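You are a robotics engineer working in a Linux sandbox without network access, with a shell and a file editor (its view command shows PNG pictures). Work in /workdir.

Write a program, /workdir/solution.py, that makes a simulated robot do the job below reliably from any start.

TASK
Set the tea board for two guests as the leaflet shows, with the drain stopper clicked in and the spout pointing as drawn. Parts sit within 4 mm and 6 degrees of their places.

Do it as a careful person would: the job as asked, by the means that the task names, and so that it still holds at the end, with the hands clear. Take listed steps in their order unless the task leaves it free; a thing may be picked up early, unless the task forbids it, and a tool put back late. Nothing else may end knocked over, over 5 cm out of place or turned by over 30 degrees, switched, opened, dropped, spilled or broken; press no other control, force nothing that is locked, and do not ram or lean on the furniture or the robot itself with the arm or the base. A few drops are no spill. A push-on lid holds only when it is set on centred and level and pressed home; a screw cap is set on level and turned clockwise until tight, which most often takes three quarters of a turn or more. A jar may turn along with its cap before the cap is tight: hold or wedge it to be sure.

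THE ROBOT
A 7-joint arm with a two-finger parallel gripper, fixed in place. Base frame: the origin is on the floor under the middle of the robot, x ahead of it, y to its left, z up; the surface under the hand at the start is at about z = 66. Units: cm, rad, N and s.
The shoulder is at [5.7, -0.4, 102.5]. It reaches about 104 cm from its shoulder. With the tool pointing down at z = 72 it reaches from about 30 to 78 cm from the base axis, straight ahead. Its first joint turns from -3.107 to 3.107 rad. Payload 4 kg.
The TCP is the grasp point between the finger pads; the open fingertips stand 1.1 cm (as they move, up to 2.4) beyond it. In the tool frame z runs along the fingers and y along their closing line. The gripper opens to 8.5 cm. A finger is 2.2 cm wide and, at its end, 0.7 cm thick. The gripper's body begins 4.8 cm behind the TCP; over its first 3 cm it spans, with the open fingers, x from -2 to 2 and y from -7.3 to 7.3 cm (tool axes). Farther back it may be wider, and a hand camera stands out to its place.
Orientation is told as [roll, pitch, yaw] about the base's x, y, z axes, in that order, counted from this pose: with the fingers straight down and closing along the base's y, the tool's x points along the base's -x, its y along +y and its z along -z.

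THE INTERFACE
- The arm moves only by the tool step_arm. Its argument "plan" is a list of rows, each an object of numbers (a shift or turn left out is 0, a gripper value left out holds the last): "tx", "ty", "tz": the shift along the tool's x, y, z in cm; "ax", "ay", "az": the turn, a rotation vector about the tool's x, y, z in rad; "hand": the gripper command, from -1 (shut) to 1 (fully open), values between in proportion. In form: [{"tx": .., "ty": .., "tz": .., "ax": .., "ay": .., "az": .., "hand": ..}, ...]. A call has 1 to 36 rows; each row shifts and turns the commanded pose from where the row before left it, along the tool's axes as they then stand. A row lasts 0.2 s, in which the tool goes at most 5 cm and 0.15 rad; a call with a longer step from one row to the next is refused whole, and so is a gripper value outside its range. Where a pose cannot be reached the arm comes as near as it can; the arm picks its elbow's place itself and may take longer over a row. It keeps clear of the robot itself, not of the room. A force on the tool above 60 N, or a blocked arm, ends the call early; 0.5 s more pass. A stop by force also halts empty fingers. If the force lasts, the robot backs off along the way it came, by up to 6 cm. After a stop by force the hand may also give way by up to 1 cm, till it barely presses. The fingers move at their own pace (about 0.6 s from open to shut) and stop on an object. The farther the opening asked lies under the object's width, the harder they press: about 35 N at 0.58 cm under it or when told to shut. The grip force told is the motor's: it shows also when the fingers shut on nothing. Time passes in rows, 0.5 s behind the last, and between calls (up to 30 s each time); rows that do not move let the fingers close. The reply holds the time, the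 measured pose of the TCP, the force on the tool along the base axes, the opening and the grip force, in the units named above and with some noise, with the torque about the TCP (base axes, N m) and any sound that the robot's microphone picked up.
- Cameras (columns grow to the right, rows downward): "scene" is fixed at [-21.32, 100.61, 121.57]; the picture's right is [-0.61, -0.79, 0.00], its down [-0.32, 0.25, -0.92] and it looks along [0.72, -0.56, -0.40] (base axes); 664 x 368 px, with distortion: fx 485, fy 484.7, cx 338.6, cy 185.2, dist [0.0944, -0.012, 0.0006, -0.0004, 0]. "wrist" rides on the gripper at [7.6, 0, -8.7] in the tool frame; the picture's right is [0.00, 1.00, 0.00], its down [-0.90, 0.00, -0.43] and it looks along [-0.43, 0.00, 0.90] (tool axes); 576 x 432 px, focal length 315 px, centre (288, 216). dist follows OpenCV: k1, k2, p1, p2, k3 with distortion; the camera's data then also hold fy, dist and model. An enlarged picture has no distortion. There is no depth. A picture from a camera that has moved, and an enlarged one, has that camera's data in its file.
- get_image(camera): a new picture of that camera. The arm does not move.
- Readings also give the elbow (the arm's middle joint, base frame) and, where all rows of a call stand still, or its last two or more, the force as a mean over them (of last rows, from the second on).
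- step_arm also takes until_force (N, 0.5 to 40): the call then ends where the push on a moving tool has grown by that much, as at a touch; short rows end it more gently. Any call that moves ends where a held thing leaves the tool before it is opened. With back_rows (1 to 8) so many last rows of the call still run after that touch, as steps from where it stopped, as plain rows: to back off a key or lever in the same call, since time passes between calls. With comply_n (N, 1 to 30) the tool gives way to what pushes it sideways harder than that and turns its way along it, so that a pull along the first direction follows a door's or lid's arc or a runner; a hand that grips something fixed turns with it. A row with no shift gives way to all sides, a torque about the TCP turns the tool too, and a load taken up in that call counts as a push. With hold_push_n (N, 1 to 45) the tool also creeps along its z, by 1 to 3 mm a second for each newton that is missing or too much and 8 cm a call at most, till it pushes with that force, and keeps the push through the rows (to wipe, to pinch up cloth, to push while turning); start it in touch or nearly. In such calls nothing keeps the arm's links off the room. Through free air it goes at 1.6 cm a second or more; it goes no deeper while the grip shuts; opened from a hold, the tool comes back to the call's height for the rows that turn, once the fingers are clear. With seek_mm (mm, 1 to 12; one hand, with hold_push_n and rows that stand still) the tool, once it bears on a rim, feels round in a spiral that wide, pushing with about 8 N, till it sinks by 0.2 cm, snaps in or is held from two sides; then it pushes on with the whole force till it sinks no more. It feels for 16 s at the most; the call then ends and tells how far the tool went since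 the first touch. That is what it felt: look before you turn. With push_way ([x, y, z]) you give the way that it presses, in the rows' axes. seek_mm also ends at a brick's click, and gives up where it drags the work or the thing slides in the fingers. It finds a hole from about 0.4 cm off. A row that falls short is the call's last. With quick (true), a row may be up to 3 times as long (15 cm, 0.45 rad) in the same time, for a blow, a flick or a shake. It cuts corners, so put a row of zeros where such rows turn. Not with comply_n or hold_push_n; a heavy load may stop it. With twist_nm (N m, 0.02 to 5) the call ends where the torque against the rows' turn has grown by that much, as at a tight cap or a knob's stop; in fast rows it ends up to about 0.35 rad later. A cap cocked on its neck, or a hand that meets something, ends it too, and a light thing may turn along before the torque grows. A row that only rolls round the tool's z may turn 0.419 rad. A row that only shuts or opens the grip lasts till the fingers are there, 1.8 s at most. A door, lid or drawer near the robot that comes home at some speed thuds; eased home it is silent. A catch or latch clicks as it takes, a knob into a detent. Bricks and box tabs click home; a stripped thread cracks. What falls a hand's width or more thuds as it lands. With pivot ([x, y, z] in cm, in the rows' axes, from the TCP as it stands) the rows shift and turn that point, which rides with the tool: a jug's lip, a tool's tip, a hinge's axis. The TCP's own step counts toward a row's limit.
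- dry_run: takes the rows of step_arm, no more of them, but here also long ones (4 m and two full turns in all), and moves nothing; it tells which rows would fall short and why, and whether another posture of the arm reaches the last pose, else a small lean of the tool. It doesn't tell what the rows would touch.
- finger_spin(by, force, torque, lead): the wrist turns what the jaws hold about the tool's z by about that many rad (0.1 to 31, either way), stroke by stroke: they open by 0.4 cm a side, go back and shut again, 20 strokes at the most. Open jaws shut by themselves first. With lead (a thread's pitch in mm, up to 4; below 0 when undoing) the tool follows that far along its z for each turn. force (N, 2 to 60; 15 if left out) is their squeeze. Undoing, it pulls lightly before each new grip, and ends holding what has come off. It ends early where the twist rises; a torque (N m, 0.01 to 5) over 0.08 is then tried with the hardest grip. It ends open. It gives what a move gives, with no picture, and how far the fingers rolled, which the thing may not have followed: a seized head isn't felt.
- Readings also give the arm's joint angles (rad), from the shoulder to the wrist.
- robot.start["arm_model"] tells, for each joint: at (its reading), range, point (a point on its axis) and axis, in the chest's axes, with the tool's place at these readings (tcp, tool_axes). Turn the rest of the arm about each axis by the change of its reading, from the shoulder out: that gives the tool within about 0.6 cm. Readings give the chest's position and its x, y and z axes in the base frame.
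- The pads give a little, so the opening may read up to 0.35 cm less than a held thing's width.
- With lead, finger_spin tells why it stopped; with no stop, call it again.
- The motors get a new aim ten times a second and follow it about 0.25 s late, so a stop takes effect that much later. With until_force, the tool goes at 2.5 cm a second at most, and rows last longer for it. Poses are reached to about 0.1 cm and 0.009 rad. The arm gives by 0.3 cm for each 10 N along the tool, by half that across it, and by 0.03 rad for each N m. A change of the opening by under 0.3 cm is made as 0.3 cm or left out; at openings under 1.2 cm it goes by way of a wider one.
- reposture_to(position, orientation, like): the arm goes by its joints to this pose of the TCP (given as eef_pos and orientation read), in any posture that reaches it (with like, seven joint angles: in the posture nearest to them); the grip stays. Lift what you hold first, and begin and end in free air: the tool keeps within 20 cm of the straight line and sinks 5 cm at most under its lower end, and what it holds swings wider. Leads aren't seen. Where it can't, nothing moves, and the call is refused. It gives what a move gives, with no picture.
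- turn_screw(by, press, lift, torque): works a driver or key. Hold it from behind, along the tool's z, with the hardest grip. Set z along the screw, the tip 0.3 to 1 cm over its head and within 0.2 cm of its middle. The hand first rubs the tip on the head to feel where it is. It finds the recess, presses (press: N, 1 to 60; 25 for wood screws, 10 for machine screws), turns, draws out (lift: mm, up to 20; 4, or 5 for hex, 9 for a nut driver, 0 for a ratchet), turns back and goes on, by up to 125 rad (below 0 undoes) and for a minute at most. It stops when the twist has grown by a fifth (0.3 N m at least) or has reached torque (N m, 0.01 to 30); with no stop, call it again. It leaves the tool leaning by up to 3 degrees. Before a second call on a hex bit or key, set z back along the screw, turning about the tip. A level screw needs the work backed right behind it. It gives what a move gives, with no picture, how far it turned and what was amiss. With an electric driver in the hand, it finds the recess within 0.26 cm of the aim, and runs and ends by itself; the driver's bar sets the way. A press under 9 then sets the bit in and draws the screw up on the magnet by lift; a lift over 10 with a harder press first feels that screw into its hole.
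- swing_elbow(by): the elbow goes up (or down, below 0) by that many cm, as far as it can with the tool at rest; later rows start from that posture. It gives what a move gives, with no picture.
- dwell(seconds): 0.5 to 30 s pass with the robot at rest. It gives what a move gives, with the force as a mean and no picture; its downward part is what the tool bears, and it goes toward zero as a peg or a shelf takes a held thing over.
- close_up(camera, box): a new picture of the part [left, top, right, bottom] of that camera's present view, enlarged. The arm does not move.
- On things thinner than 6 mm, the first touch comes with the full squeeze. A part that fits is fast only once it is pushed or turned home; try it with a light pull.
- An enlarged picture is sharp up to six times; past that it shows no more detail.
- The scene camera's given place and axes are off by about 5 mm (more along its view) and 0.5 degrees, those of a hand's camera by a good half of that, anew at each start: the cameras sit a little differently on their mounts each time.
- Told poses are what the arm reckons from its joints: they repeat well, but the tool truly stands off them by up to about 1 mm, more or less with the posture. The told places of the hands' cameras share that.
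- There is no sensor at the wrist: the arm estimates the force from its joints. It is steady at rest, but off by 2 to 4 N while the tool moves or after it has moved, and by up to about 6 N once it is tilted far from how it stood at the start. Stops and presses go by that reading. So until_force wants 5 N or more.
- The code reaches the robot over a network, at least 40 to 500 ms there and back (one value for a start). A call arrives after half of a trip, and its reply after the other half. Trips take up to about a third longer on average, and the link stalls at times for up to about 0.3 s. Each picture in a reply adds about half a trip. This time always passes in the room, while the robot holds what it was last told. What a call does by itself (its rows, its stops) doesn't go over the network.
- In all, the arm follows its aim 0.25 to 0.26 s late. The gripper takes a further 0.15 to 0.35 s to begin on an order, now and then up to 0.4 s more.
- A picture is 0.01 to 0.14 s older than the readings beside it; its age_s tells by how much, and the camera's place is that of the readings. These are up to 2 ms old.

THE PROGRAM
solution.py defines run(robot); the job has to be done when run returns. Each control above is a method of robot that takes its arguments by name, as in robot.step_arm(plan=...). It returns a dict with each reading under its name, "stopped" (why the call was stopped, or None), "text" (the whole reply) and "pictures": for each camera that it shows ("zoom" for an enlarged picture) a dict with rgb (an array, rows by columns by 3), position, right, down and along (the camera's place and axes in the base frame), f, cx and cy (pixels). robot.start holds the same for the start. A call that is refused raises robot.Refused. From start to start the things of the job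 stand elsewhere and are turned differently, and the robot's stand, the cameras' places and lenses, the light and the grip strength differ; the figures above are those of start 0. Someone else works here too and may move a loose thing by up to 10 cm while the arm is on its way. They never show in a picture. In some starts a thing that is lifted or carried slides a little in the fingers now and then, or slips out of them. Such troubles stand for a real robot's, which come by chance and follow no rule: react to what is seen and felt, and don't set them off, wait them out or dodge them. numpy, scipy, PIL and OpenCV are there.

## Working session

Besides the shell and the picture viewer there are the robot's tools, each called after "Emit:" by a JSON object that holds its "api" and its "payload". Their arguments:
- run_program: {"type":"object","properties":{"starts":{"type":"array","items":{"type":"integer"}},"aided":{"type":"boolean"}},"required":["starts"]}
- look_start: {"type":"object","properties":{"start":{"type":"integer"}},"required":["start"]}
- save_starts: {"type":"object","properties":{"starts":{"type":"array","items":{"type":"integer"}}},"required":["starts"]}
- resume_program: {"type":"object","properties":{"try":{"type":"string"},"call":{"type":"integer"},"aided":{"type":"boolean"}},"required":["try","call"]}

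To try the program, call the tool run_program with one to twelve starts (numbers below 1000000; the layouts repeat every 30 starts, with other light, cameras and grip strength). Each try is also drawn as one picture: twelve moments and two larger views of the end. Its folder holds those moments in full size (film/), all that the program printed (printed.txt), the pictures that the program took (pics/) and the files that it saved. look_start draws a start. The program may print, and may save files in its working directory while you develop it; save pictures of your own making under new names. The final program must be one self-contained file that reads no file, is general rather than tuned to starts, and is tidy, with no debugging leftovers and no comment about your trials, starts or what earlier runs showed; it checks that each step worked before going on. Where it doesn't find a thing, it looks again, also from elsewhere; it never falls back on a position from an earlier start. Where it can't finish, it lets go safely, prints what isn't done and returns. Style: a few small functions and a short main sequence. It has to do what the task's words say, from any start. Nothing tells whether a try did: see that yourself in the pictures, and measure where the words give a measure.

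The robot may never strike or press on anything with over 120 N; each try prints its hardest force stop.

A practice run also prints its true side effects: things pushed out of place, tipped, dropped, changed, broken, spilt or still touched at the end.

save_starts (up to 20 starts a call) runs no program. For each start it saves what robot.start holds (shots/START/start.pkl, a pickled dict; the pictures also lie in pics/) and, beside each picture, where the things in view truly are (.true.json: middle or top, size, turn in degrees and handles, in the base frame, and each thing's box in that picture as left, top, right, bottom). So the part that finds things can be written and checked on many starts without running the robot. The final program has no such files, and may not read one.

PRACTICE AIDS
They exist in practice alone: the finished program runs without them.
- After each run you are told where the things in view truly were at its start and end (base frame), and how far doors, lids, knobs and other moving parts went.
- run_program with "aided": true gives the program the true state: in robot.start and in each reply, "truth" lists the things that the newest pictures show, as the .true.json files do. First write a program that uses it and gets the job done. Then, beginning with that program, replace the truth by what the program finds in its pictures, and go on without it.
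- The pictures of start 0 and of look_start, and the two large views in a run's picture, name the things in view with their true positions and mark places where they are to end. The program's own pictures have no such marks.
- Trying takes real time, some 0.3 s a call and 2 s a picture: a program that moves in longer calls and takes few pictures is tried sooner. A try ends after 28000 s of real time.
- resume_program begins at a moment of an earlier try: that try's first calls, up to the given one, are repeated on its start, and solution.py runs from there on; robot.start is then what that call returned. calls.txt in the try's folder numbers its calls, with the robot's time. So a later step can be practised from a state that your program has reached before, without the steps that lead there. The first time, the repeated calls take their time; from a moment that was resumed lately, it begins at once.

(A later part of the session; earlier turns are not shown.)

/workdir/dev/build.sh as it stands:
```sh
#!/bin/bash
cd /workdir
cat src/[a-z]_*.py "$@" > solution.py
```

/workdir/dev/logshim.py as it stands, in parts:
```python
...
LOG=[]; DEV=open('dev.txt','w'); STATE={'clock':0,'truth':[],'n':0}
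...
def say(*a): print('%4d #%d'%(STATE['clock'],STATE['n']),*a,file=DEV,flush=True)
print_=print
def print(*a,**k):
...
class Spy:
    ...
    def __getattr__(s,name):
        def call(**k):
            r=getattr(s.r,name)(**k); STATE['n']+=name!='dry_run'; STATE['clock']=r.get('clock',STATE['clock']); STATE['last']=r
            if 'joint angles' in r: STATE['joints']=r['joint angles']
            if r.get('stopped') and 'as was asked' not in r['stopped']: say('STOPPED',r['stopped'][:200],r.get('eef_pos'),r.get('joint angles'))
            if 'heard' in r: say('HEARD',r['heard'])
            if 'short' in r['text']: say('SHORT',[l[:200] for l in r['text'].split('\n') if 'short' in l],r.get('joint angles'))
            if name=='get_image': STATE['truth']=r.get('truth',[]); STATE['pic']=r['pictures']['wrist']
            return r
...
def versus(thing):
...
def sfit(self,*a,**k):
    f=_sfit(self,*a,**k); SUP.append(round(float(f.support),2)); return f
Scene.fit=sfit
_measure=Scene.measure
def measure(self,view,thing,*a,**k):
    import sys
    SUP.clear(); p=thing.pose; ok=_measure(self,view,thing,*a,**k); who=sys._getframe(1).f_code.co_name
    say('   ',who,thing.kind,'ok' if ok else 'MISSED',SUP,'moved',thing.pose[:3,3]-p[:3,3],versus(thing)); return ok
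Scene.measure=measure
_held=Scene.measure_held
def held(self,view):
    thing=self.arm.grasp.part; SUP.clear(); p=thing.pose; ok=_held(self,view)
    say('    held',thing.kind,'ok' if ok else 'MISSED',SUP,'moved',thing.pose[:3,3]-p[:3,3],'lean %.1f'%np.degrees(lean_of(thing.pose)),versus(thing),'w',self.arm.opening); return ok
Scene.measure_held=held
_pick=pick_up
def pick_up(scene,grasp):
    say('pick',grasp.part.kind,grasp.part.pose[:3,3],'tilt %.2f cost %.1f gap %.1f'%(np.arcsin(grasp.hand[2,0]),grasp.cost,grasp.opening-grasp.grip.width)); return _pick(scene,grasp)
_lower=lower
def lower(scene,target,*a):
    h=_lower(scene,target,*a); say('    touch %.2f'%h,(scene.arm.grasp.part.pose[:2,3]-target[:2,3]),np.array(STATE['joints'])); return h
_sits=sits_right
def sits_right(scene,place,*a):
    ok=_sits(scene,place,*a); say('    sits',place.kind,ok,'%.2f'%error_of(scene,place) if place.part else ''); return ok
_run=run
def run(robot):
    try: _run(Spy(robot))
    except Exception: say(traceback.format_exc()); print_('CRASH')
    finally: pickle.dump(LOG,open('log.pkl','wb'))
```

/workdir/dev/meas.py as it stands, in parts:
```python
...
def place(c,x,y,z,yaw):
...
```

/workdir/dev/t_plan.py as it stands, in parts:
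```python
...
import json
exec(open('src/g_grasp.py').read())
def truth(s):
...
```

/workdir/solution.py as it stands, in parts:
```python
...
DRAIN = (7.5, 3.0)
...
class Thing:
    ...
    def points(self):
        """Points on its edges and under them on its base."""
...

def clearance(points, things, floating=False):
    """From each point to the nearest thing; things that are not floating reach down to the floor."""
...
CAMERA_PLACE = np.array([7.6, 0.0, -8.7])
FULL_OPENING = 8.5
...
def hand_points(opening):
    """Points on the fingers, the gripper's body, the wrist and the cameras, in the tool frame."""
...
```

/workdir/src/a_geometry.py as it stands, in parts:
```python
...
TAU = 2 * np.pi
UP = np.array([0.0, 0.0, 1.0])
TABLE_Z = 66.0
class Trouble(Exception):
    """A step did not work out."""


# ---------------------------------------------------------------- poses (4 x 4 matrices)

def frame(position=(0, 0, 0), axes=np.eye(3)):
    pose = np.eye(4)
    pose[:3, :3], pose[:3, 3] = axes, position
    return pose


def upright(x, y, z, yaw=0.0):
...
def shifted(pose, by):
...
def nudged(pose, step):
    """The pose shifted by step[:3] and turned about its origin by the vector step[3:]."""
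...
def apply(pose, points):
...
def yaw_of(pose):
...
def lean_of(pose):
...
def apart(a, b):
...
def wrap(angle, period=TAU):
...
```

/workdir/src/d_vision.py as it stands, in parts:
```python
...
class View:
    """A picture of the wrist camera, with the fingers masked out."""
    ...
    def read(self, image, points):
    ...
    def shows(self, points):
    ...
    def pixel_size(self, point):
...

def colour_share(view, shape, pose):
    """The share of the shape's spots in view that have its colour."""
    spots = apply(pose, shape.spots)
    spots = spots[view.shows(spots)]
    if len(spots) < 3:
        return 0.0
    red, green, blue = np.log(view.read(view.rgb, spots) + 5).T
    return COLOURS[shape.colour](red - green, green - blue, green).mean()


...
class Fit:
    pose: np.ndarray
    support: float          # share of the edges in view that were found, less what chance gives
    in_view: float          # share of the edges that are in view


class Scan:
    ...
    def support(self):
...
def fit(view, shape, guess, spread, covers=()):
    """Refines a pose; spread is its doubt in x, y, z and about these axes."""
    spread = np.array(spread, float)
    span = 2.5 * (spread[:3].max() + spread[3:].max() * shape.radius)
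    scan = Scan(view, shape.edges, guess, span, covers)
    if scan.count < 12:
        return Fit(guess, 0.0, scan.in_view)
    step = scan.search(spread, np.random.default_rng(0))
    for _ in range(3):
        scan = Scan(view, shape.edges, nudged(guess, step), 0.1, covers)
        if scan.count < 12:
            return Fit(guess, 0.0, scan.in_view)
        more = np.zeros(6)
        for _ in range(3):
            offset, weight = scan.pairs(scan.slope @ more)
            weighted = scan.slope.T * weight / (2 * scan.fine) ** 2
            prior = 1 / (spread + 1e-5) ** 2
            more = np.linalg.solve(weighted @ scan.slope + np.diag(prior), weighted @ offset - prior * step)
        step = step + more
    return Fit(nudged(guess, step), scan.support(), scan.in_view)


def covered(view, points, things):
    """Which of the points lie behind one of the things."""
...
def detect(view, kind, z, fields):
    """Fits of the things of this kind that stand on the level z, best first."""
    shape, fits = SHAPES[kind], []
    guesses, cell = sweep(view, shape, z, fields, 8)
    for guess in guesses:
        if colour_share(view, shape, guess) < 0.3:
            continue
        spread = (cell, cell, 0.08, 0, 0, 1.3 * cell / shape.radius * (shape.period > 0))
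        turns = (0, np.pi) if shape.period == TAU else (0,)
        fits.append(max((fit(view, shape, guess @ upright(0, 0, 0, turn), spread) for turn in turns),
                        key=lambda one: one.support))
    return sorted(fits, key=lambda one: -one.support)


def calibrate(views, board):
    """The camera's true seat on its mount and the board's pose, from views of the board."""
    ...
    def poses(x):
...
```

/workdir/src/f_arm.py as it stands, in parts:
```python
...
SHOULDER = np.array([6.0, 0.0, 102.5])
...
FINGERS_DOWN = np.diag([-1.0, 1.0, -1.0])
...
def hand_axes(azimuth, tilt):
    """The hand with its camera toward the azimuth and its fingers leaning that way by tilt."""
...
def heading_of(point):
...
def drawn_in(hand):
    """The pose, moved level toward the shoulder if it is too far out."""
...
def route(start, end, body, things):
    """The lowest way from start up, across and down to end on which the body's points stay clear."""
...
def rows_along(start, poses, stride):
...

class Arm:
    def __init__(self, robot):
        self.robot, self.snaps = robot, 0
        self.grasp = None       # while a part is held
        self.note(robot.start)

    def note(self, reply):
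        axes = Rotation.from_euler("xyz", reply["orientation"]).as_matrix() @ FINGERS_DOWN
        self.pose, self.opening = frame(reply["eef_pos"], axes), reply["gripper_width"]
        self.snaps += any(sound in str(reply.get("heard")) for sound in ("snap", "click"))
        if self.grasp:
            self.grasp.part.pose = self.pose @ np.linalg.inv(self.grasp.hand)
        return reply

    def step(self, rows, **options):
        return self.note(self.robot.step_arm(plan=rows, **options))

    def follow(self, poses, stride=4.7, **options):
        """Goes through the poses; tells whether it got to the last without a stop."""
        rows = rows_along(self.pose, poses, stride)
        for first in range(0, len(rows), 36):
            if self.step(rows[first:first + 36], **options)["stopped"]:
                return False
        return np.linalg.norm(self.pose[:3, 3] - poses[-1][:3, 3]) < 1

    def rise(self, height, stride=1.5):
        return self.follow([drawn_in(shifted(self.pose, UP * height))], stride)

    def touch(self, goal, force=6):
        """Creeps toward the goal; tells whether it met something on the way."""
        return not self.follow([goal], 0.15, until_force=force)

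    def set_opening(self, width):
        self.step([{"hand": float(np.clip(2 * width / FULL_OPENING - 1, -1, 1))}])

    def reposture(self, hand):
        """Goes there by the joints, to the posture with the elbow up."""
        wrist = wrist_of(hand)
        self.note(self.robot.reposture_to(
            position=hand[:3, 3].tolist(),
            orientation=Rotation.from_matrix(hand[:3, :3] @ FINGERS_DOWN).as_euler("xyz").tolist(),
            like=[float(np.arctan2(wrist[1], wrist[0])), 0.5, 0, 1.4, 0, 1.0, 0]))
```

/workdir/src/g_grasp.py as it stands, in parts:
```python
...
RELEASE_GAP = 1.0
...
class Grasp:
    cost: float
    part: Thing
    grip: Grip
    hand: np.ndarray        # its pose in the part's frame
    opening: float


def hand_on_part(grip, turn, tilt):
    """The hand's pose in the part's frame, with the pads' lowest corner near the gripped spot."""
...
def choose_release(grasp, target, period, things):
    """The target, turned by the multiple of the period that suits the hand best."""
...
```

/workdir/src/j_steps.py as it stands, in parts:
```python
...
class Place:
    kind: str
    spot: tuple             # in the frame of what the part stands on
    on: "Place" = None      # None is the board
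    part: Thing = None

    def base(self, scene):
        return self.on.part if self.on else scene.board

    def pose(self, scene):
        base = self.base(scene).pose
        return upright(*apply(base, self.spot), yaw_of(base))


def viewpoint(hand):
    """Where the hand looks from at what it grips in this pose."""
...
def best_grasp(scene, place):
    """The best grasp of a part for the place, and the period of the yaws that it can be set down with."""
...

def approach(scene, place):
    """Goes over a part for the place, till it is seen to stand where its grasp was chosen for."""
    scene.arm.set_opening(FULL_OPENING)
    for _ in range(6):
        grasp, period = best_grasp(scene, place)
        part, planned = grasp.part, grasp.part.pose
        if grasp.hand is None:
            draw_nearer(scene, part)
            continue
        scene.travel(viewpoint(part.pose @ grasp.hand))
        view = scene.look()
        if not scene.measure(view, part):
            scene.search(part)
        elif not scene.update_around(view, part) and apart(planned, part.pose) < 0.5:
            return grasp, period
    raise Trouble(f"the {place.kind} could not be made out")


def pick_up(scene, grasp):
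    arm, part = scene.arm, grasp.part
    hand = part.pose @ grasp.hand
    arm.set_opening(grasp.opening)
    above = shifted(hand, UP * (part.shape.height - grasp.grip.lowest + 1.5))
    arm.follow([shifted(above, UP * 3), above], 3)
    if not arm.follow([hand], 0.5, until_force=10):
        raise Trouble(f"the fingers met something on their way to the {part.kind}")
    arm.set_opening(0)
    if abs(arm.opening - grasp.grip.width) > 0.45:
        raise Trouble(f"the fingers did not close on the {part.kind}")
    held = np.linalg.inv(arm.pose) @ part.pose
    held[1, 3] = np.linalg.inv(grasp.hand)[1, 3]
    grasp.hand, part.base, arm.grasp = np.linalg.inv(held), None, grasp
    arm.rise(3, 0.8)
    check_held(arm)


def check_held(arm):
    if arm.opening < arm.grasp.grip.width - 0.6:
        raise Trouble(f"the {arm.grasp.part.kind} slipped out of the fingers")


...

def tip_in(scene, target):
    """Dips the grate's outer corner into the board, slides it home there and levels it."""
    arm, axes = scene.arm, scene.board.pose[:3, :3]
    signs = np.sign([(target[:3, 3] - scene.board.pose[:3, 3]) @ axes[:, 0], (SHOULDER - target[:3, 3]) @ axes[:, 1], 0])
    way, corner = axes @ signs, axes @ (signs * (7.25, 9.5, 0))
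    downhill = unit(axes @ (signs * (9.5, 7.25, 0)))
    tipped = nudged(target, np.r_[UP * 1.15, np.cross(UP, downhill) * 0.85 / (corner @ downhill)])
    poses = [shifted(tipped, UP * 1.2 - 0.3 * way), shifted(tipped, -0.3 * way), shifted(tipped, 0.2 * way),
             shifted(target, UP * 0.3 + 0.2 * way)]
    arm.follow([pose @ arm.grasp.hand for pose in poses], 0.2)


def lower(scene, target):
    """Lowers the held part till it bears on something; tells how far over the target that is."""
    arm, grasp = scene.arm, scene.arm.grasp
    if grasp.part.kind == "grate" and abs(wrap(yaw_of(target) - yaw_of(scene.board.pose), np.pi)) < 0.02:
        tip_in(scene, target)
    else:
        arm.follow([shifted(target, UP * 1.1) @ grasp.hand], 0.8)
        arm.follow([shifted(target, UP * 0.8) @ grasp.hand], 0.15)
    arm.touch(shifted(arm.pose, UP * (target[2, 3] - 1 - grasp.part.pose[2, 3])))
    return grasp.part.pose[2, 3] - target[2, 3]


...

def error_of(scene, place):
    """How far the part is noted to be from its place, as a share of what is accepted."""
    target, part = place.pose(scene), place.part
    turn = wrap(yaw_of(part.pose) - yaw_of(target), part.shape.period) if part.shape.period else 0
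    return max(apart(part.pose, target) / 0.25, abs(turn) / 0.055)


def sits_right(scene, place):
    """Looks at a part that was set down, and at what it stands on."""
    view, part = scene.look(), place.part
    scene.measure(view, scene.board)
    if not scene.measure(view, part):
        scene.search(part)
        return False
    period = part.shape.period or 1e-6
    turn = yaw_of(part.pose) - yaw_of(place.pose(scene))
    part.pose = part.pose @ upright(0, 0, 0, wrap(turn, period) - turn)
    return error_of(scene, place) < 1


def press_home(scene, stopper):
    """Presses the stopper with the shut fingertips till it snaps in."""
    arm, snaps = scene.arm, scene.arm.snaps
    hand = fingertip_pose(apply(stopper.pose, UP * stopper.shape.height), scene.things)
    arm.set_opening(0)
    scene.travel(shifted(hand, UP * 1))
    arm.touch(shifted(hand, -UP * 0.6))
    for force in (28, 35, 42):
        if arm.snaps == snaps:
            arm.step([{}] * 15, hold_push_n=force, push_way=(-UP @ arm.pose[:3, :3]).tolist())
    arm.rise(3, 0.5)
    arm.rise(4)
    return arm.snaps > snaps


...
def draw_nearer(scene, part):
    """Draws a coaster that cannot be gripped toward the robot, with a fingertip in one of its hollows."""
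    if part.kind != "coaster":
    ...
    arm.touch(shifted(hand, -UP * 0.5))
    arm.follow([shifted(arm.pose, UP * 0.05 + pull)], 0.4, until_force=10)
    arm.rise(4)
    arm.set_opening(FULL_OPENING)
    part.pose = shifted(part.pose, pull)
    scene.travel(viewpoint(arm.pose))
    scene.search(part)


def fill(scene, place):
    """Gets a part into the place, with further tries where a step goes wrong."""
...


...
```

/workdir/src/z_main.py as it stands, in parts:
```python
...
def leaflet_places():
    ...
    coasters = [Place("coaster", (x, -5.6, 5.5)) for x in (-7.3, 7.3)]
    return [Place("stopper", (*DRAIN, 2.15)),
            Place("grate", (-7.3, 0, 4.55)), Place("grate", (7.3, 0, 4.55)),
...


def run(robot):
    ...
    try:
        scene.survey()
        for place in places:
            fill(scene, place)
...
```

```bash
cd /workdir; python3 - <<'E'
p='src/d_vision.py'; s=open(p).read()
s=s.replace('''def colour_share(view, shape, pose):
    """The share of the shape's spots in view that have its colour."""
    spots = apply(pose, shape.spots)
    spots = spots[view.shows(spots)]
''','''def colour_share(view, shape, pose, covers=()):
    """The share of the shape's spots in view that have its colour."""
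    spots = apply(pose, shape.spots)
    spots = spots[view.shows(spots) & ~covered(view, spots, covers)]
''')
s=s.replace('''    in_view: float          # share of the edges that are in view
''','''    in_view: float          # share of the edges that are in view
    score: float = 0.0      # the support, less for spots of a wrong colour
''')
s=s.replace('''    return Fit(nudged(guess, step), scan.support(), scan.in_view)
''','''    pose, support = nudged(guess, step), scan.support()
    return Fit(pose, support, scan.in_view, support * (0.3 + 0.7 * colour_share(view, shape, pose, covers)))
''')
s=s.replace('''        turns = (0, np.pi) if shape.period == TAU else (0,)
        fits.append(max((fit(view, shape, guess @ upright(0, 0, 0, turn), spread) for turn in turns),
                        key=lambda one: one.support))
    return sorted(fits, key=lambda one: -one.support)
''','''        fits.append(fit(view, shape, guess, spread))
    return fits
''')
s=s.replace('"""Fits of the things of this kind that stand on the level z, best first."""','"""Fits of what may be things of this kind that stand on the level z."""')
open(p,'w').write(s)

p='src/f_arm.py'; s=open(p).read()
old=s[s.index("class Arm:"):s.index("    def set_opening")]
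new='''class Arm:
    def __init__(self, robot):
        self.robot, self.snaps = robot, 0
        self.grasp = None       # while a part is held
        self.note(robot.start)

    def note(self, reply):
        axes = Rotation.from_euler("xyz", reply["orientation"]).as_matrix() @ FINGERS_DOWN
        self.pose, self.opening = frame(reply["eef_pos"], axes), reply["gripper_width"]
        self.snaps += any(sound in str(reply.get("heard")) for sound in ("snap", "click"))
        if self.grasp:
            part = self.grasp.part
            part.pose = self.pose @ np.linalg.inv(self.grasp.hand)
            if self.opening < self.grasp.grip.width - 0.6:
                self.grasp = None
                raise Lost(part, "slipped out of the fingers")
        return reply

    def step(self, rows, **options):
        return self.note(self.robot.step_arm(plan=rows, **options))

    def arrives(self, poses, stride, **options):
        """Goes through the poses; tells whether it got to the last without a stop."""
        rows = rows_along(self.pose, poses, stride)
        for first in range(0, len(rows), 36):
            if self.step(rows[first:first + 36], **options)["stopped"]:
                return False
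        return np.linalg.norm(self.pose[:3, 3] - poses[-1][:3, 3]) < 1

    def follow(self, poses, stride=4.7):
        if not self.arrives(poses, stride):
            raise Trouble("the hand did not get where it was sent")

    def rise(self, height, stride=1.5):
        self.follow([drawn_in(shifted(self.pose, UP * height))], stride)

    def touch(self, goal, force=6):
        """Creeps toward the goal; tells whether it met something on the way."""
        return not self.arrives([goal], 0.15, until_force=force)

'''
s=s.replace(old,new); open(p,'w').write(s)

p='src/a_geometry.py'; s=open(p).read()
s=s.replace('''    """A step did not work out."""

''','''    """A step did not work out."""


class Lost(Trouble):
    """A thing is not where it was taken to be."""

    def __init__(self, thing, how):
        super().__init__(f"the {thing.kind} {how}")
        self.thing = thing

''')
open(p,'w').write(s)
p='src/g_grasp.py'; s=open(p).read()
s=s.replace('''    opening: float

''','''    opening: float
    origin: np.ndarray = None       # the part's pose when it was picked up

''',1)
open(p,'w').write(s)
E
cat > src/e_find.py <<'E'
# ---------------------------------------------------------------- telling things from look-alikes

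HALF_TURN = upright(0, 0, 0, np.pi)


def attest(views, thing, covers):
    """Sets the thing's pose to what the views show; tells how well they agree that it is there."""
    shape = thing.shape
    spread = (0.25, 0.25, 0.05, 0, 0, 0.3 / shape.radius * (shape.period > 0))
    fits = [(fit(view, shape, thing.pose, spread, covers), view) for view in views]
    fits = [(seen, view) for seen, view in fits if seen.in_view > 0.4]
    if not fits:
        return 0.0
    weights = np.array([(seen.in_view * 0.13 / view.pixel_size(thing.pose[:3, 3])) ** 2 for seen, view in fits])
    scores = np.array([max(seen.score, 0.01) for seen, _ in fits])
    steps = [np.r_[seen.pose[:2, 3] - thing.pose[:2, 3], 0, 0, 0, wrap(yaw_of(seen.pose) - yaw_of(thing.pose))]
             for seen, _ in fits]
    thing.pose = nudged(thing.pose, np.average(steps, axis=0, weights=weights * scores ** 2))
    return weights @ scores / (weights.sum() + 0.1)


def alike(a, b):
    turn = wrap(yaw_of(a.pose) - yaw_of(b.pose), a.shape.period or 1e-6)
    return a.kind == b.kind and apart(a.pose, b.pose) < 0.6 and abs(turn) * a.shape.radius < 0.8


def overlaps(thing, others):
    return (clearance(thing.points() + 0.3 * UP, others).min() < -0.5
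            or any(clearance(other.points() + 0.3 * UP, [thing], True).min() < -0.5 for other in others))


def sightings(views, kinds, levels, known):
    """Things of these kinds that seem to stand on these levels, with their scores, best first."""
    fits = []
    for view, z in product(views, levels):
        fields = {}
        fits += [(seen, kind, z) for kind in kinds for seen in detect(view, kind, z, fields)]
    found = []
    for seen, kind, z in sorted(fits, key=lambda one: -one[0].score * one[0].in_view):
        thing = Thing(kind, upright(*seen.pose[:2, 3], z, yaw_of(seen.pose)))
        if seen.support > 0.28 and seen.in_view > 0.4 and not overlaps(thing, known):
            if not any(alike(thing, other) and other.pose[2, 3] == z for other in found):
                found += [thing] + [Thing(kind, thing.pose @ HALF_TURN)] * (thing.shape.period == TAU)
    return sorted([(attest(views, thing, known), thing) for thing in found], key=lambda one: -one[0])


def find(views, kinds, known, levels=(TABLE_Z,)):
    """The best attested thing for each of the kinds, as far as the views show one beside those known."""
    wanted, things = list(kinds), []
    for score, thing in sightings(views, dict.fromkeys(kinds), levels, known):
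        least = 0.25 if thing.kind == "leaflet" else 0.38
        if score > least and thing.kind in wanted and not overlaps(thing, things):
            wanted.remove(thing.kind)
            things.append(thing)
    return things
E
cat > src/h_scene.py <<'E'
# ---------------------------------------------------------------- the things on the table

SEEN = 0.4      # support from which a thing counts as being where it is expected


class Scene:
    """The things on the table as they were last seen, and the arm that looks at them."""

    def __init__(self, arm):
        self.arm, self.mount, self.things, self.board = arm, np.eye(4), [], None

    def travel(self, goal):
        """Takes the hand, and what it holds, over everything to a pose in free air."""
        arm = self.arm
        body, things = hand_points(arm.opening), self.things
        if arm.grasp:
            body = np.vstack([body, apply(np.linalg.inv(arm.pose), arm.grasp.part.points())])
            things = self.without(arm.grasp.part)
        arm.follow(route(arm.pose, drawn_in(goal), body, things))

    def look(self):
        picture = self.arm.robot.get_image(camera="wrist")["pictures"]["wrist"]
        return View(picture, self.arm.pose, self.arm.opening, self.mount)

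    def look_from(self, hand):
        """A view from this pose of the empty hand, or from as much higher as keeps it clear."""
        while clearance(apply(drawn_in(hand), hand_points(FULL_OPENING)), self.things).min() < 3:
            hand = shifted(hand, UP * 2)
        self.travel(hand)
        self.arm.set_opening(FULL_OPENING)
        return self.look()

    def without(self, thing):
        """All things but this one and what stands on it."""
        return [other for other in self.things if not rests_on(other, thing)]

    def move(self, thing, pose):
        """Notes a thing's new pose; what stands on it goes along."""
        change = pose @ np.linalg.inv(thing.pose)
        for other in self.things:
            if rests_on(other, thing):
                other.pose = change @ other.pose

    def fit(self, view, thing, shift, rise=0.03, lean=0.0, turned=np.eye(4)):
        """The thing's fit near its noted pose, with these doubts about its place, height and lean."""
        turn = min(shift / thing.shape.radius, 0.1) if thing.shape.period else 0
        covers = [other for other in self.things
                  if other is not thing and apart(other.pose, thing.pose) < thing.shape.radius + other.shape.radius + 8]
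        return fit(view, thing.shape, thing.pose @ turned, (shift, shift, rise, lean, lean, turn), covers)

    def best_fit(self, view, thing, doubts):
        """The fit with the least of the doubts, unless a greater one gives a clearly better fit."""
        best = self.fit(view, thing, *doubts[0])
        for doubt in doubts[1:]:
            seen = self.fit(view, thing, *doubt)
            if seen.support > best.support + 0.08:
                best = seen
        return best

    def measure(self, view, thing):
        """Updates the pose of a standing thing, unless the view hides it."""
        seen = self.best_fit(view, thing, [(0.15,), (0.6,)])
        if seen.in_view < 0.2:
            return
        if seen.support < SEEN:
            raise Lost(thing, "is not where it was")
        self.move(thing, seen.pose)
        if thing.kind in ("teapot", "tortoise"):
            reverse = self.fit(view, thing, 0.15, turned=HALF_TURN)
            if reverse.score > seen.score + 0.06:
                self.move(thing, reverse.pose)

    def measure_held(self, view):
        """Updates how the held part lies in the hand."""
        grasp = self.arm.grasp
        seen = self.best_fit(view, grasp.part, [(0.1, 0.08, 0.01), (0.3, 0.4, 0.06), (0.5, 0.7, 0.2)])
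        if seen.support < SEEN:
            raise Trouble(f"the {grasp.part.kind} cannot be made out in the hand")
        grasp.part.pose, grasp.hand = seen.pose, np.linalg.inv(seen.pose) @ self.arm.pose


def rests_on(thing, base):
    return thing is base or (thing.base is not None and rests_on(thing.base, base))


E
cat > src/i_survey.py <<'E'
# ---------------------------------------------------------------- looking for things

def on_table(heading, radius):
    return np.array([SHOULDER[0] + radius * np.cos(heading), SHOULDER[1] + radius * np.sin(heading), TABLE_Z])


def over(point, turn, height, tilt=None):
    """The hand, turned so far from straight out, with its camera on the point from this height."""
    azimuth = heading_of(point) + turn
    tilt = tilt or np.clip((np.hypot(*(point - SHOULDER)[:2]) - 45) / 65 * np.cos(turn), 0.2, 0.8)
    axes, back = hand_axes(azimuth, tilt), np.tan(tilt - 0.34) * np.array([np.cos(azimuth), np.sin(azimuth), 0])
    return frame(point + height * (UP - back) - axes @ CAMERA_PLACE, axes)


def fan(scene, turns):
    """Hand poses that overlook the table, near and far, at these turns from the board."""
    headings = heading_of(scene.board.pose[:3, 3]) + np.array(turns)
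    return [over(on_table(heading, radius), 0, 42)
            for radius, order in ((50, headings), (78, headings[::-1])) for heading in order]


def find_board(scene):
    """Finds the board and the leaflet from high up; gives the views."""
    def overview(heading):
        return over(on_table(heading, 82), 0, 56, 0.82)

    arm, views = scene.arm, []
    arm.rise(max(0, TABLE_Z + 38 - arm.pose[2, 3]), 4)
    arm.reposture(overview(0.15))
    for headings in ((0.15, 0.5, 0.85), (1.2, 0.65, 0.3, -0.2), (-0.6, -1.1, 1.6, 2.0)):
        views += [scene.look_from(overview(heading)) for heading in headings]
        things = {thing.kind: thing for thing in find(views, ["board", "leaflet"], [])}
        if len(things) == 2:
            scene.board, scene.things = things["board"], list(things.values())
            return views
    raise Trouble("the board and its leaflet were not found")


def survey(scene, kinds):
    """Finds the board, checks the camera against it, and finds a part for each of the kinds."""
    far, board = find_board(scene), scene.board
    near = [scene.look_from(over(board.pose[:3, 3], turn, height)) for turn, height in ((-1.7, 38), (0, 32), (1.7, 38))]
    near += [scene.look_from(hand) for hand in fan(scene, (0.3, -0.05, -0.4, -0.75))]
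    scene.mount, board.pose = calibrate(near + far, board.pose)
    for view in near:
        view.pose = view.told @ scene.mount
    parts = find(near, kinds, scene.things)
    scene.things += parts
    for kind in dict.fromkeys(kinds):
        for _ in range(kinds.count(kind) - sum(part.kind == kind for part in parts)):
            part = Thing(kind, board.pose)
            part.pose = search(scene, part)
            scene.things.append(part)


def search(scene, thing):
    """The pose of a thing that is not where it was noted; looks there first, then all around."""
    spot = np.r_[thing.pose[:2, 3], TABLE_Z]
    levels = {TABLE_Z}
    if clearance(spot, [scene.board]) < 8 and thing is not scene.board:
        levels |= {TABLE_Z + 2.15, TABLE_Z + 5.5}
    if thing.base:
        levels.add(thing.pose[2, 3])
    known = [other for other in scene.without(thing) if other is not thing.base]
    for hands in ([over(spot, turn, 32) for turn in (-0.6, 0.6)], [over(spot, turn, 44) for turn in (1.2, 0, -1.2)],
                  fan(scene, (0.9, 0.55, 0.15, -0.2, -0.55, -0.9, -1.25))):
        found = find([scene.look_from(hand) for hand in hands], [thing.kind], known, levels)
        if found:
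            return found[0].pose
    raise Trouble(f"the {thing.kind} was not found")


def relocate(scene, thing):
    scene.move(thing, search(scene, thing))
    if thing.base and clearance(thing.pose[:3, 3], [thing.base]) > 0.5:
        thing.base = None


def strays(scene, view, part):
    """Updates the other loose parts in view; gives those that are not where they were."""
    missing = []
    for thing in scene.without(part):
        if thing.shape.grips and not thing.base:
            seen = scene.fit(view, thing, 0.25)
            if seen.in_view > 0.7 and seen.support > 0.55:
                scene.move(thing, seen.pose)
            elif seen.in_view > 0.5 and seen.score < 0.2:
                missing.append(thing)
    return missing


E
python3 - <<'E'
p='/workdir/src/j_steps.py'; s=open(p).read()
def rep(a,b,new):
    global s
    s=s.replace(s[s.index(a):s.index(b)],new)
s=s.replace('''    part: Thing = None

''','''    slack: float = 0.25     # how far over its seat the part may stand when it is let go
    part: Thing = None

''',1)
rep("def approach","def tip_in",'''def approach(scene, place):
    """Goes over a part for the place, till it is seen to stand where its grasp was chosen for."""
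    checked = set()
    for _ in range(6):
        grasp, period = best_grasp(scene, place)
        part, planned = grasp.part, grasp.part.pose
        if grasp.hand is None:
            draw_nearer(scene, part)
            continue
        scene.travel(viewpoint(part.pose @ grasp.hand))
        scene.arm.set_opening(FULL_OPENING)
        view = scene.look()
        scene.measure(view, part)
        missing = [thing for thing in strays(scene, view, part) if thing not in checked]
        for thing in missing:
            relocate(scene, thing)
        checked.update(missing)
        if not missing and stayed(planned, part.pose):
            return grasp, period
    raise Trouble(f"the {place.kind} could not be made out")


def stayed(before, after):
    return apart(before, after) < 0.5 and abs(wrap(yaw_of(after) - yaw_of(before))) < 0.2


def pick_up(scene, grasp):
    arm, part, planned = scene.arm, grasp.part, grasp.part.pose
    hand = planned @ grasp.hand
    arm.set_opening(grasp.opening)
    arm.follow([drawn_in(shifted(hand, UP * (arm.pose[2, 3] - hand[2, 3]))),
                shifted(hand, UP * (part.shape.height - grasp.grip.lowest + 1.5))], 3)
    scene.measure(scene.look(), part)
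    if not stayed(planned, part.pose):
        raise Trouble(f"the {part.kind} has moved")
    hand = part.pose @ grasp.hand
    above = shifted(hand, UP * (part.shape.height - grasp.grip.lowest + 0.8))
    if not arm.arrives([above, hand], 0.5, until_force=10):
        raise Trouble(f"the fingers met something on their way to the {part.kind}")
    arm.set_opening(0)
    if abs(arm.opening - grasp.grip.width) > 0.45:
        arm.set_opening(grasp.opening)
        raise Lost(part, "did not come between the fingers")
    held = np.linalg.inv(arm.pose) @ part.pose
    held[1, 3] = np.linalg.inv(grasp.hand)[1, 3]
    grasp.hand, grasp.origin, part.base, arm.grasp = np.linalg.inv(held), part.pose, None, grasp
    arm.rise(3, 0.8)


def line_up(scene, place, period):
    """Brings the held part over its place, by sight of both; gives the pose that it is to get."""
    arm, grasp = scene.arm, scene.arm.grasp
    target = choose_release(grasp, place.pose(scene), period, scene.things)
    turn = upright(0, 0, 0, yaw_of(target) - yaw_of(place.pose(scene)))
    scene.travel(shifted(target, UP * 3) @ grasp.hand)
    for _ in range(3):
        view = scene.look()
        scene.measure_held(view)
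        scene.measure(view, place.base(scene))
        target = place.pose(scene) @ turn
        if apart(target, grasp.part.pose) < 0.4 and lean_of(grasp.part.pose) < 0.04:
            break
        arm.follow([shifted(target, UP * 3) @ grasp.hand], 1.5)
    return target


''')
rep("def lower","def error_of",'''def lower(scene, target, slack):
    """Lowers the held part till it bears on something; tells whether that is at the target."""
    arm, grasp = scene.arm, scene.arm.grasp
    if grasp.part.kind == "grate" and abs(wrap(yaw_of(target) - yaw_of(scene.board.pose), np.pi)) < 0.02:
        tip_in(scene, target)
    else:
        arm.follow([shifted(target, UP * 1.1) @ grasp.hand], 0.8)
        arm.follow([shifted(target, UP * 0.8) @ grasp.hand], 0.15)
    for _ in range(2):
        if not arm.touch(shifted(arm.pose, UP * (target[2, 3] - 1 - grasp.part.pose[2, 3]))):
            raise Trouble(f"nothing was felt under the {grasp.part.kind}")
        if grasp.part.pose[2, 3] < target[2, 3] + slack:
            return True
    return False


def let_go(arm):
    """Opens the fingers a little and lifts them clear of the part."""
    part, arm.grasp = arm.grasp.part, None
    part.pose = upright(*part.pose[:3, 3], yaw_of(part.pose))
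    arm.set_opening(min(arm.opening + RELEASE_GAP, FULL_OPENING))
    arm.follow([drawn_in(shifted(arm.pose, UP * height)) for height in (0.5, 1.2, 2.2, 3.4, 4.6)], 1.5)


def set_down(scene, place, period):
    """Sets the held part in its place, and draws back to where the camera sees it."""
    arm, part = scene.arm, scene.arm.grasp.part
    for last in (False, False, True):
        target = line_up(scene, place, period)
        if lower(scene, target, place.slack if period == part.shape.period else 2) or last:
            break
        arm.rise(2, 0.8)
    hand = arm.pose
    let_go(arm)
    place.part, part.base, part.pose[2, 3] = part, place.base(scene), target[2, 3]
    scene.travel(viewpoint(hand))
    arm.set_opening(FULL_OPENING)


''')
rep("def sits_right","def press_home",'''def sits_right(scene, place):
    """Looks at a part that was set down, and at the board."""
    view, part = scene.look(), place.part
    scene.measure(view, scene.board)
    scene.measure(view, part)
    period = part.shape.period or 1e-6
    turn = yaw_of(part.pose) - yaw_of(place.pose(scene))
    part.pose = part.pose @ upright(0, 0, 0, wrap(turn, period) - turn)
    return error_of(scene, place) < 1


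''')
s=s.replace("    arm.follow([shifted(arm.pose, UP * 0.05 + pull)], 0.4, until_force=10)","    arm.arrives([shifted(arm.pose, UP * 0.05 + pull)], 0.4, until_force=10)")
s=s.replace('''    arm.set_opening(FULL_OPENING)
    part.pose = shifted(part.pose, pull)
    scene.travel(viewpoint(arm.pose))
    scene.search(part)
''','''    part.pose = shifted(part.pose, pull)
    relocate(scene, part)
''')
s=s[:s.index("def fill")]+'''def free_hand(scene):
    """Gets the hand clear; a part that it still holds goes back where it was picked up."""
    arm, grasp = scene.arm, scene.arm.grasp
    arm.rise(4, 0.8)
    if grasp:
        scene.travel(shifted(grasp.origin, UP * 3) @ grasp.hand)
        arm.touch(shifted(grasp.origin, -UP * 0.5) @ grasp.hand)
        let_go(arm)
        grasp.part.pose = grasp.origin


def fill(scene, place):
    """Gets a part into the place, with further tries where a step goes wrong."""
    trouble = None
    for _ in range(6):
        try:
            if trouble:
                free_hand(scene)
            if isinstance(trouble, Lost):
                relocate(scene, trouble.thing)
            grasp, period = approach(scene, place)
            pick_up(scene, grasp)
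            set_down(scene, place, period)
            if not sits_right(scene, place):
                raise Trouble(f"the {place.kind} does not sit right")
            if place.kind == "stopper" and not press_home(scene, place.part):
                raise Trouble("the stopper did not click in")
            return
        except Trouble as newest:
            print(newest)
            trouble = newest
    raise Trouble(f"the {place.kind} could not be set in its place")


'''
open(p,'w').write(s)
p='/workdir/src/z_main.py'; s=open(p).read()
s=s.replace('Place("stopper", (*DRAIN, 2.15))','Place("stopper", (*DRAIN, 2.15), slack=0.6)')
s=s.replace("        scene.survey()\n","        survey(scene, [place.kind for place in places])\n")
open(p,'w').write(s)
p='/workdir/src/f_arm.py'; s=open(p).read()
s=s.replace('''    def set_opening(self, width):
        self.step(''','''    def set_opening(self, width):
        if abs(width - self.opening) > 0.15:
            self.step(''')
open(p,'w').write(s)

p='/workdir/dev/logshim.py'; s=open(p).read()
s=s[:s.index("_measure=Scene.measure")]+'''_measure=Scene.measure
def measure(self,view,thing,*a,**k):
    import sys
    SUP.clear(); p=thing.pose; who=sys._getframe(1).f_code.co_name; ok='MISSED'
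    try: _measure(self,view,thing,*a,**k); ok='ok'
    finally: say('   ',who,thing.kind,ok,SUP,'moved',thing.pose[:3,3]-p[:3,3],versus(thing))
Scene.measure=measure
_held=Scene.measure_held
def held(self,view):
    thing=self.arm.grasp.part; SUP.clear(); p=thing.pose; ok='MISSED'
    try: _held(self,view); ok='ok'
    finally: say('    held',thing.kind,ok,SUP,'moved',thing.pose[:3,3]-p[:3,3],'lean %.1f'%np.degrees(lean_of(thing.pose)),versus(thing),'w',self.arm.opening)
Scene.measure_held=held
_pick=pick_up
def pick_up(scene,grasp):
    say('pick',grasp.part.kind,grasp.part.pose[:3,3],'tilt %.2f cost %.1f gap %.1f'%(np.arcsin(grasp.hand[2,0]),grasp.cost,grasp.opening-grasp.grip.width)); return _pick(scene,grasp)
_lower=lower
def lower(scene,target,*a):
    ok=_lower(scene,target,*a); say('    touch',ok,(scene.arm.grasp.part.pose[:3,3]-target[:3,3]),np.array(STATE['joints'])); return ok
_sits=sits_right
def sits_right(scene,place,*a):
    ok=_sits(scene,place,*a); say('    sits',place.kind,ok,'%.2f'%error_of(scene,place) if place.part else ''); return ok
_sight=sightings
def sightings(views,kinds,*a):
    f=_sight(views,kinds,*a)
    for k in kinds: say('    sighted',k,[(round(float(s),2),*t.pose[:3,3].round(1).tolist(),round(np.degrees(yaw_of(t.pose)))) for s,t in f if t.kind==k][:3])
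    return f
_search=search
def search(scene,thing):
    say('SEARCH',thing.kind,thing.pose[:3,3]); p=_search(scene,thing); say('FOUND',p[:3,3],versus(Thing(thing.kind,p))); return p
_run=run
def run(robot):
    try: _run(Spy(robot))
    except Exception: say(traceback.format_exc()); print_('CRASH')
    finally: pickle.dump(LOG,open('log.pkl','wb'))
'''
s=s.replace("SUP.append(round(float(f.support),2))","SUP.append('%.2f/%.1f'%(f.support,f.in_view))")
s=s.replace("if name=='get_image': STATE['truth']=r.get('truth',[]); STATE['pic']=r['pictures']['wrist']","if name=='get_image': STATE['truth']=r.get('truth',[]); STATE['pic']=r['pictures']['wrist']")
open(p,'w').write(s)
E
dev/build.sh dev/logshim.py; python3 -m pyflakes solution.py 2>/dev/null | head; python3 -c "import ast;ast.parse(open('solution.py').read())"; grep -n "set_opening" src/*.py
```

```text
src/f_arm.py:138:    def set_opening(self, width):
src/h_scene.py:30:        self.arm.set_opening(FULL_OPENING)
src/j_steps.py:46:        scene.arm.set_opening(FULL_OPENING)
src/j_steps.py:65:    arm.set_opening(grasp.opening)
src/j_steps.py:75:    arm.set_opening(0)
src/j_steps.py:77:        arm.set_opening(grasp.opening)
src/j_steps.py:134:    arm.set_opening(min(arm.opening + RELEASE_GAP, FULL_OPENING))
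src/j_steps.py:150:    arm.set_opening(FULL_OPENING)
src/j_steps.py:175:    arm.set_opening(0)
src/j_steps.py:209:    arm.set_opening(0)
```

Emit:
{"api": "run_program", "payload": {"starts": [0,6,9,17], "aided": true}}

```text
start 0: the program ran to its end; ended at 378 s after 178 calls; force stops 0; side effects: none; picture: runs/014_start0/film.png
truly, at the start (base frame, cm): draining tea board middle [60.5, 42.0, 68.7], turned -90.0 degrees; bamboo grate middle [58.3, 70.4, 67.4], turned 176.0 degrees; twin coaster middle [67.6, 16.1, 66.6], turned -103.0 degrees; tall aroma cup middle [41.4, 47.5, 68.6], turned -140.0 degrees; wide tasting cup middle [41.3, 40.0, 67.5], turned 54.0 degrees; bamboo grate middle [77.9, -2.7, 67.4], turned -169.0 degrees; twin coaster middle [79.2, 20.4, 66.6], turned 100.0 degrees; tall aroma cup middle [45.1, 61.7, 68.6], turned 37.0 degrees; wide tasting cup middle [41.9, 32.2, 67.5], turned 97.0 degrees; clay teapot middle [57.8, 17.4, 68.5], turned -85.0 degrees; clay teapot lid middle [49.8, 21.4, 67.4], turned -82.0 degrees; sharing pitcher middle [63.2, 4.0, 69.3], turned -95.0 degrees; leaf sieve middle [55.3, 3.7, 67.3], turned -95.0 degrees; clay tortoise middle [57.6, -3.5, 67.3], turned -92.0 degrees; drain stopper middle [49.1, 9.4, 66.9], turned -76.0 degrees
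truly, at the end (base frame, cm): draining tea board middle [60.0, 41.8, 68.7], turned -92.0 degrees; bamboo grate middle [58.3, 70.4, 67.4], turned 176.0 degrees; twin coaster middle [67.6, 16.1, 66.6], turned -103.0 degrees; tall aroma cup middle [41.4, 47.5, 68.6], turned -140.0 degrees; wide tasting cup middle [41.3, 40.0, 67.5], turned 54.0 degrees; bamboo grate middle [77.9, -2.7, 67.4], turned -169.0 degrees; twin coaster middle [79.2, 20.4, 66.6], turned 100.0 degrees; tall aroma cup middle [45.1, 61.7, 68.6], turned 37.0 degrees; wide tasting cup middle [41.9, 32.2, 67.5], turned 97.0 degrees; clay teapot middle [57.8, 17.4, 68.5], turned -85.0 degrees; clay teapot lid middle [49.8, 21.4, 67.4], turned -82.0 degrees; sharing pitcher middle [63.2, 4.0, 69.3], turned -95.0 degrees; leaf sieve middle [55.3, 3.7, 67.3], turned -95.0 degrees; clay tortoise middle [57.6, -3.5, 67.3], turned -92.0 degrees; drain stopper middle [62.8, 34.2, 69.1], turned -50.0 degrees; leaflet middle [94.8, 40.9, 79.3], turned -90.0 degrees
the hand did not get where it was sent
the hand did not get where it was sent
the hand did not get where it was sent
the hand did not get where it was sent
the hand did not get where it was sent
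the hand did not get where it was sent
not done: the stopper could not be set in its place

start 6: the program ran to its end; ended at 249 s after 153 calls; force stops 0; side effects: none; picture: runs/014_start6/film.png
truly, at the start (base frame, cm): draining tea board middle [60.5, 42.0, 68.7], turned -90.0 degrees; bamboo grate middle [59.7, 76.5, 67.4], turned 119.0 degrees; twin coaster middle [63.7, 16.6, 66.6], turned -92.0 degrees; tall aroma cup middle [43.6, 58.2, 68.6], turned -148.0 degrees; wide tasting cup middle [41.7, 39.3, 67.5], turned 137.0 degrees; bamboo grate middle [80.6, 1.4, 67.5], turned 1.0 degrees; twin coaster middle [81.4, 20.5, 66.6], turned 163.0 degrees; tall aroma cup middle [44.2, 46.8, 68.6], turned -116.0 degrees; wide tasting cup middle [42.4, 29.1, 67.5], turned -71.0 degrees; clay teapot middle [54.6, 18.0, 68.5], turned -87.0 degrees; clay teapot lid middle [47.1, 21.2, 67.4], turned -79.0 degrees; sharing pitcher middle [67.8, -4.1, 69.3], turned -169.0 degrees; leaf sieve middle [61.5, 5.0, 67.3], turned 57.0 degrees; clay tortoise middle [59.4, -4.2, 67.3], turned -37.0 degrees; drain stopper middle [47.8, 6.3, 66.9], turned -62.0 degrees
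truly, at the end (base frame, cm): draining tea board middle [60.1, 41.7, 68.7], turned -92.0 degrees; bamboo grate middle [59.7, 76.5, 67.4], turned 119.0 degrees; twin coaster middle [63.7, 16.6, 66.6], turned -92.0 degrees; tall aroma cup middle [43.6, 58.2, 68.6], turned -148.0 degrees; wide tasting cup middle [41.7, 39.3, 67.5], turned 137.0 degrees; bamboo grate middle [80.6, 1.4, 67.5], turned 1.0 degrees; twin coaster middle [81.4, 20.5, 66.6], turned 163.0 degrees; tall aroma cup middle [44.2, 46.8, 68.6], turned -116.0 degrees; wide tasting cup middle [42.4, 29.1, 67.5], turned -71.0 degrees; clay teapot middle [54.6, 18.0, 68.5], turned -87.0 degrees; clay teapot lid middle [47.1, 21.2, 67.4], turned -79.0 degrees; sharing pitcher middle [67.8, -4.1, 69.3], turned -169.0 degrees; leaf sieve middle [61.5, 5.0, 67.3], turned 57.0 degrees; clay tortoise middle [59.4, -4.2, 67.3], turned -37.0 degrees; drain stopper middle [62.8, 34.1, 69.2], turned -42.0 degrees; leaflet middle [88.9, 51.7, 79.3], turned -86.0 degrees
the hand did not get where it was sent
the hand did not get where it was sent
the hand did not get where it was sent
the hand did not get where it was sent
the stopper slipped out of the fingers
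the stopper is not where it was
not done: the stopper could not be set in its place

start 9: the program ran to its end; ended at 307 s after 186 calls; force stops 0; side effects: none; picture: runs/014_start9/film.png
truly, at the start (base frame, cm): draining tea board middle [60.3, 39.9, 68.7], turned 90.0 degrees; bamboo grate middle [59.1, 67.6, 67.4], turned 88.0 degrees; twin coaster middle [61.7, 14.3, 66.6], turned -89.0 degrees; tall aroma cup middle [37.6, 49.9, 68.6], turned 133.0 degrees; wide tasting cup middle [36.0, 32.4, 67.5], turned 3.0 degrees; bamboo grate middle [75.6, -8.1, 67.4], turned 1.0 degrees; twin coaster middle [69.0, 12.5, 66.6], turned -90.0 degrees; tall aroma cup middle [45.6, 46.2, 68.6], turned -102.0 degrees; wide tasting cup middle [40.6, 24.0, 67.5], turned 175.0 degrees; clay teapot middle [51.5, 11.4, 68.5], turned -103.0 degrees; clay teapot lid middle [39.9, 16.5, 67.4], turned -105.0 degrees; sharing pitcher middle [51.6, -7.5, 69.3], turned -53.0 degrees; leaf sieve middle [50.4, 0.8, 67.3], turned -90.0 degrees; clay tortoise middle [61.4, -6.4, 67.3], turned -7.0 degrees; drain stopper middle [75.4, 20.8, 66.9], turned -22.0 degrees
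truly, at the end (base frame, cm): draining tea board middle [59.0, 39.1, 68.7], turned 95.0 degrees; bamboo grate middle [59.1, 67.6, 67.4], turned 88.0 degrees; twin coaster middle [61.7, 14.3, 66.6], turned -89.0 degrees; tall aroma cup middle [37.6, 49.9, 68.6], turned 133.0 degrees; wide tasting cup middle [36.0, 32.4, 67.5], turned 3.0 degrees; bamboo grate middle [75.6, -8.1, 67.4], turned 1.0 degrees; twin coaster middle [69.0, 12.5, 66.6], turned -90.0 degrees; tall aroma cup middle [45.6, 46.2, 68.6], turned -102.0 degrees; wide tasting cup middle [40.6, 24.0, 67.5], turned 175.0 degrees; clay teapot middle [51.5, 11.4, 68.5], turned -103.0 degrees; clay teapot lid middle [39.9, 16.5, 67.4], turned -105.0 degrees; sharing pitcher middle [51.6, -7.5, 69.3], turned -53.0 degrees; leaf sieve middle [50.4, 0.8, 67.3], turned -90.0 degrees; clay tortoise middle [61.4, -6.4, 67.3], turned -7.0 degrees; drain stopper middle [55.3, 46.3, 69.1], turned 33.0 degrees; leaflet middle [90.9, 41.6, 79.3], turned -88.0 degrees
the hand did not get where it was sent
the hand did not get where it was sent
the hand did not get where it was sent
the hand did not get where it was sent
the hand did not get where it was sent
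the hand did not get where it was sent
not done: the stopper could not be set in its place

start 17: the program ran to its end; ended at 291 s after 178 calls; force stops 0; side effects: none; picture: runs/014_start17/film.png
truly, at the start (base frame, cm): draining tea board middle [65.5, 27.0, 68.7], turned -90.0 degrees; bamboo grate middle [62.1, 60.8, 67.4], turned 97.0 degrees; twin coaster middle [70.4, 2.8, 66.6], turned -94.0 degrees; tall aroma cup middle [50.8, 48.4, 68.6], turned -93.0 degrees; wide tasting cup middle [50.1, 23.5, 67.5], turned -177.0 degrees; bamboo grate middle [83.3, -14.9, 67.4], turned -88.0 degrees; twin coaster middle [79.0, 2.5, 66.6], turned -90.0 degrees; tall aroma cup middle [50.8, 31.5, 68.6], turned -106.0 degrees; wide tasting cup middle [47.3, 14.2, 67.5], turned -86.0 degrees; clay teapot middle [62.1, 3.4, 68.5], turned -85.0 degrees; clay teapot lid middle [53.7, -5.4, 67.4], turned -133.0 degrees; sharing pitcher middle [67.1, -9.6, 69.3], turned -118.0 degrees; leaf sieve middle [57.9, -14.9, 67.3], turned -47.0 degrees; clay tortoise middle [86.8, 3.4, 67.3], turned 131.0 degrees; drain stopper middle [54.7, 2.1, 66.9], turned -114.0 degrees
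truly, at the end (base frame, cm): draining tea board middle [65.1, 26.8, 68.7], turned -91.0 degrees; bamboo grate middle [62.1, 60.8, 67.4], turned 97.0 degrees; twin coaster middle [70.4, 2.8, 66.6], turned -94.0 degrees; tall aroma cup middle [50.8, 48.4, 68.6], turned -93.0 degrees; wide tasting cup middle [50.1, 23.5, 67.5], turned -177.0 degrees; bamboo grate middle [83.3, -14.9, 67.4], turned -88.0 degrees; twin coaster middle [79.0, 2.5, 66.6], turned -90.0 degrees; tall aroma cup middle [50.8, 31.5, 68.6], turned -106.0 degrees; wide tasting cup middle [47.3, 14.2, 67.5], turned -86.0 degrees; clay teapot middle [62.1, 3.4, 68.5], turned -85.0 degrees; clay teapot lid middle [53.7, -5.4, 67.4], turned -133.0 degrees; sharing pitcher middle [67.1, -9.6, 69.3], turned -118.0 degrees; leaf sieve middle [57.9, -14.9, 67.3], turned -47.0 degrees; clay tortoise middle [86.8, 3.4, 67.3], turned 131.0 degrees; drain stopper middle [67.9, 19.2, 69.1], turned -85.0 degrees; leaflet middle [90.3, 32.2, 79.3], turned -85.0 degrees
the hand did not get where it was sent
the hand did not get where it was sent
the hand did not get where it was sent
the hand did not get where it was sent
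the hand did not get where it was sent
the hand did not get where it was sent
not done: the stopper could not be set in its place
```

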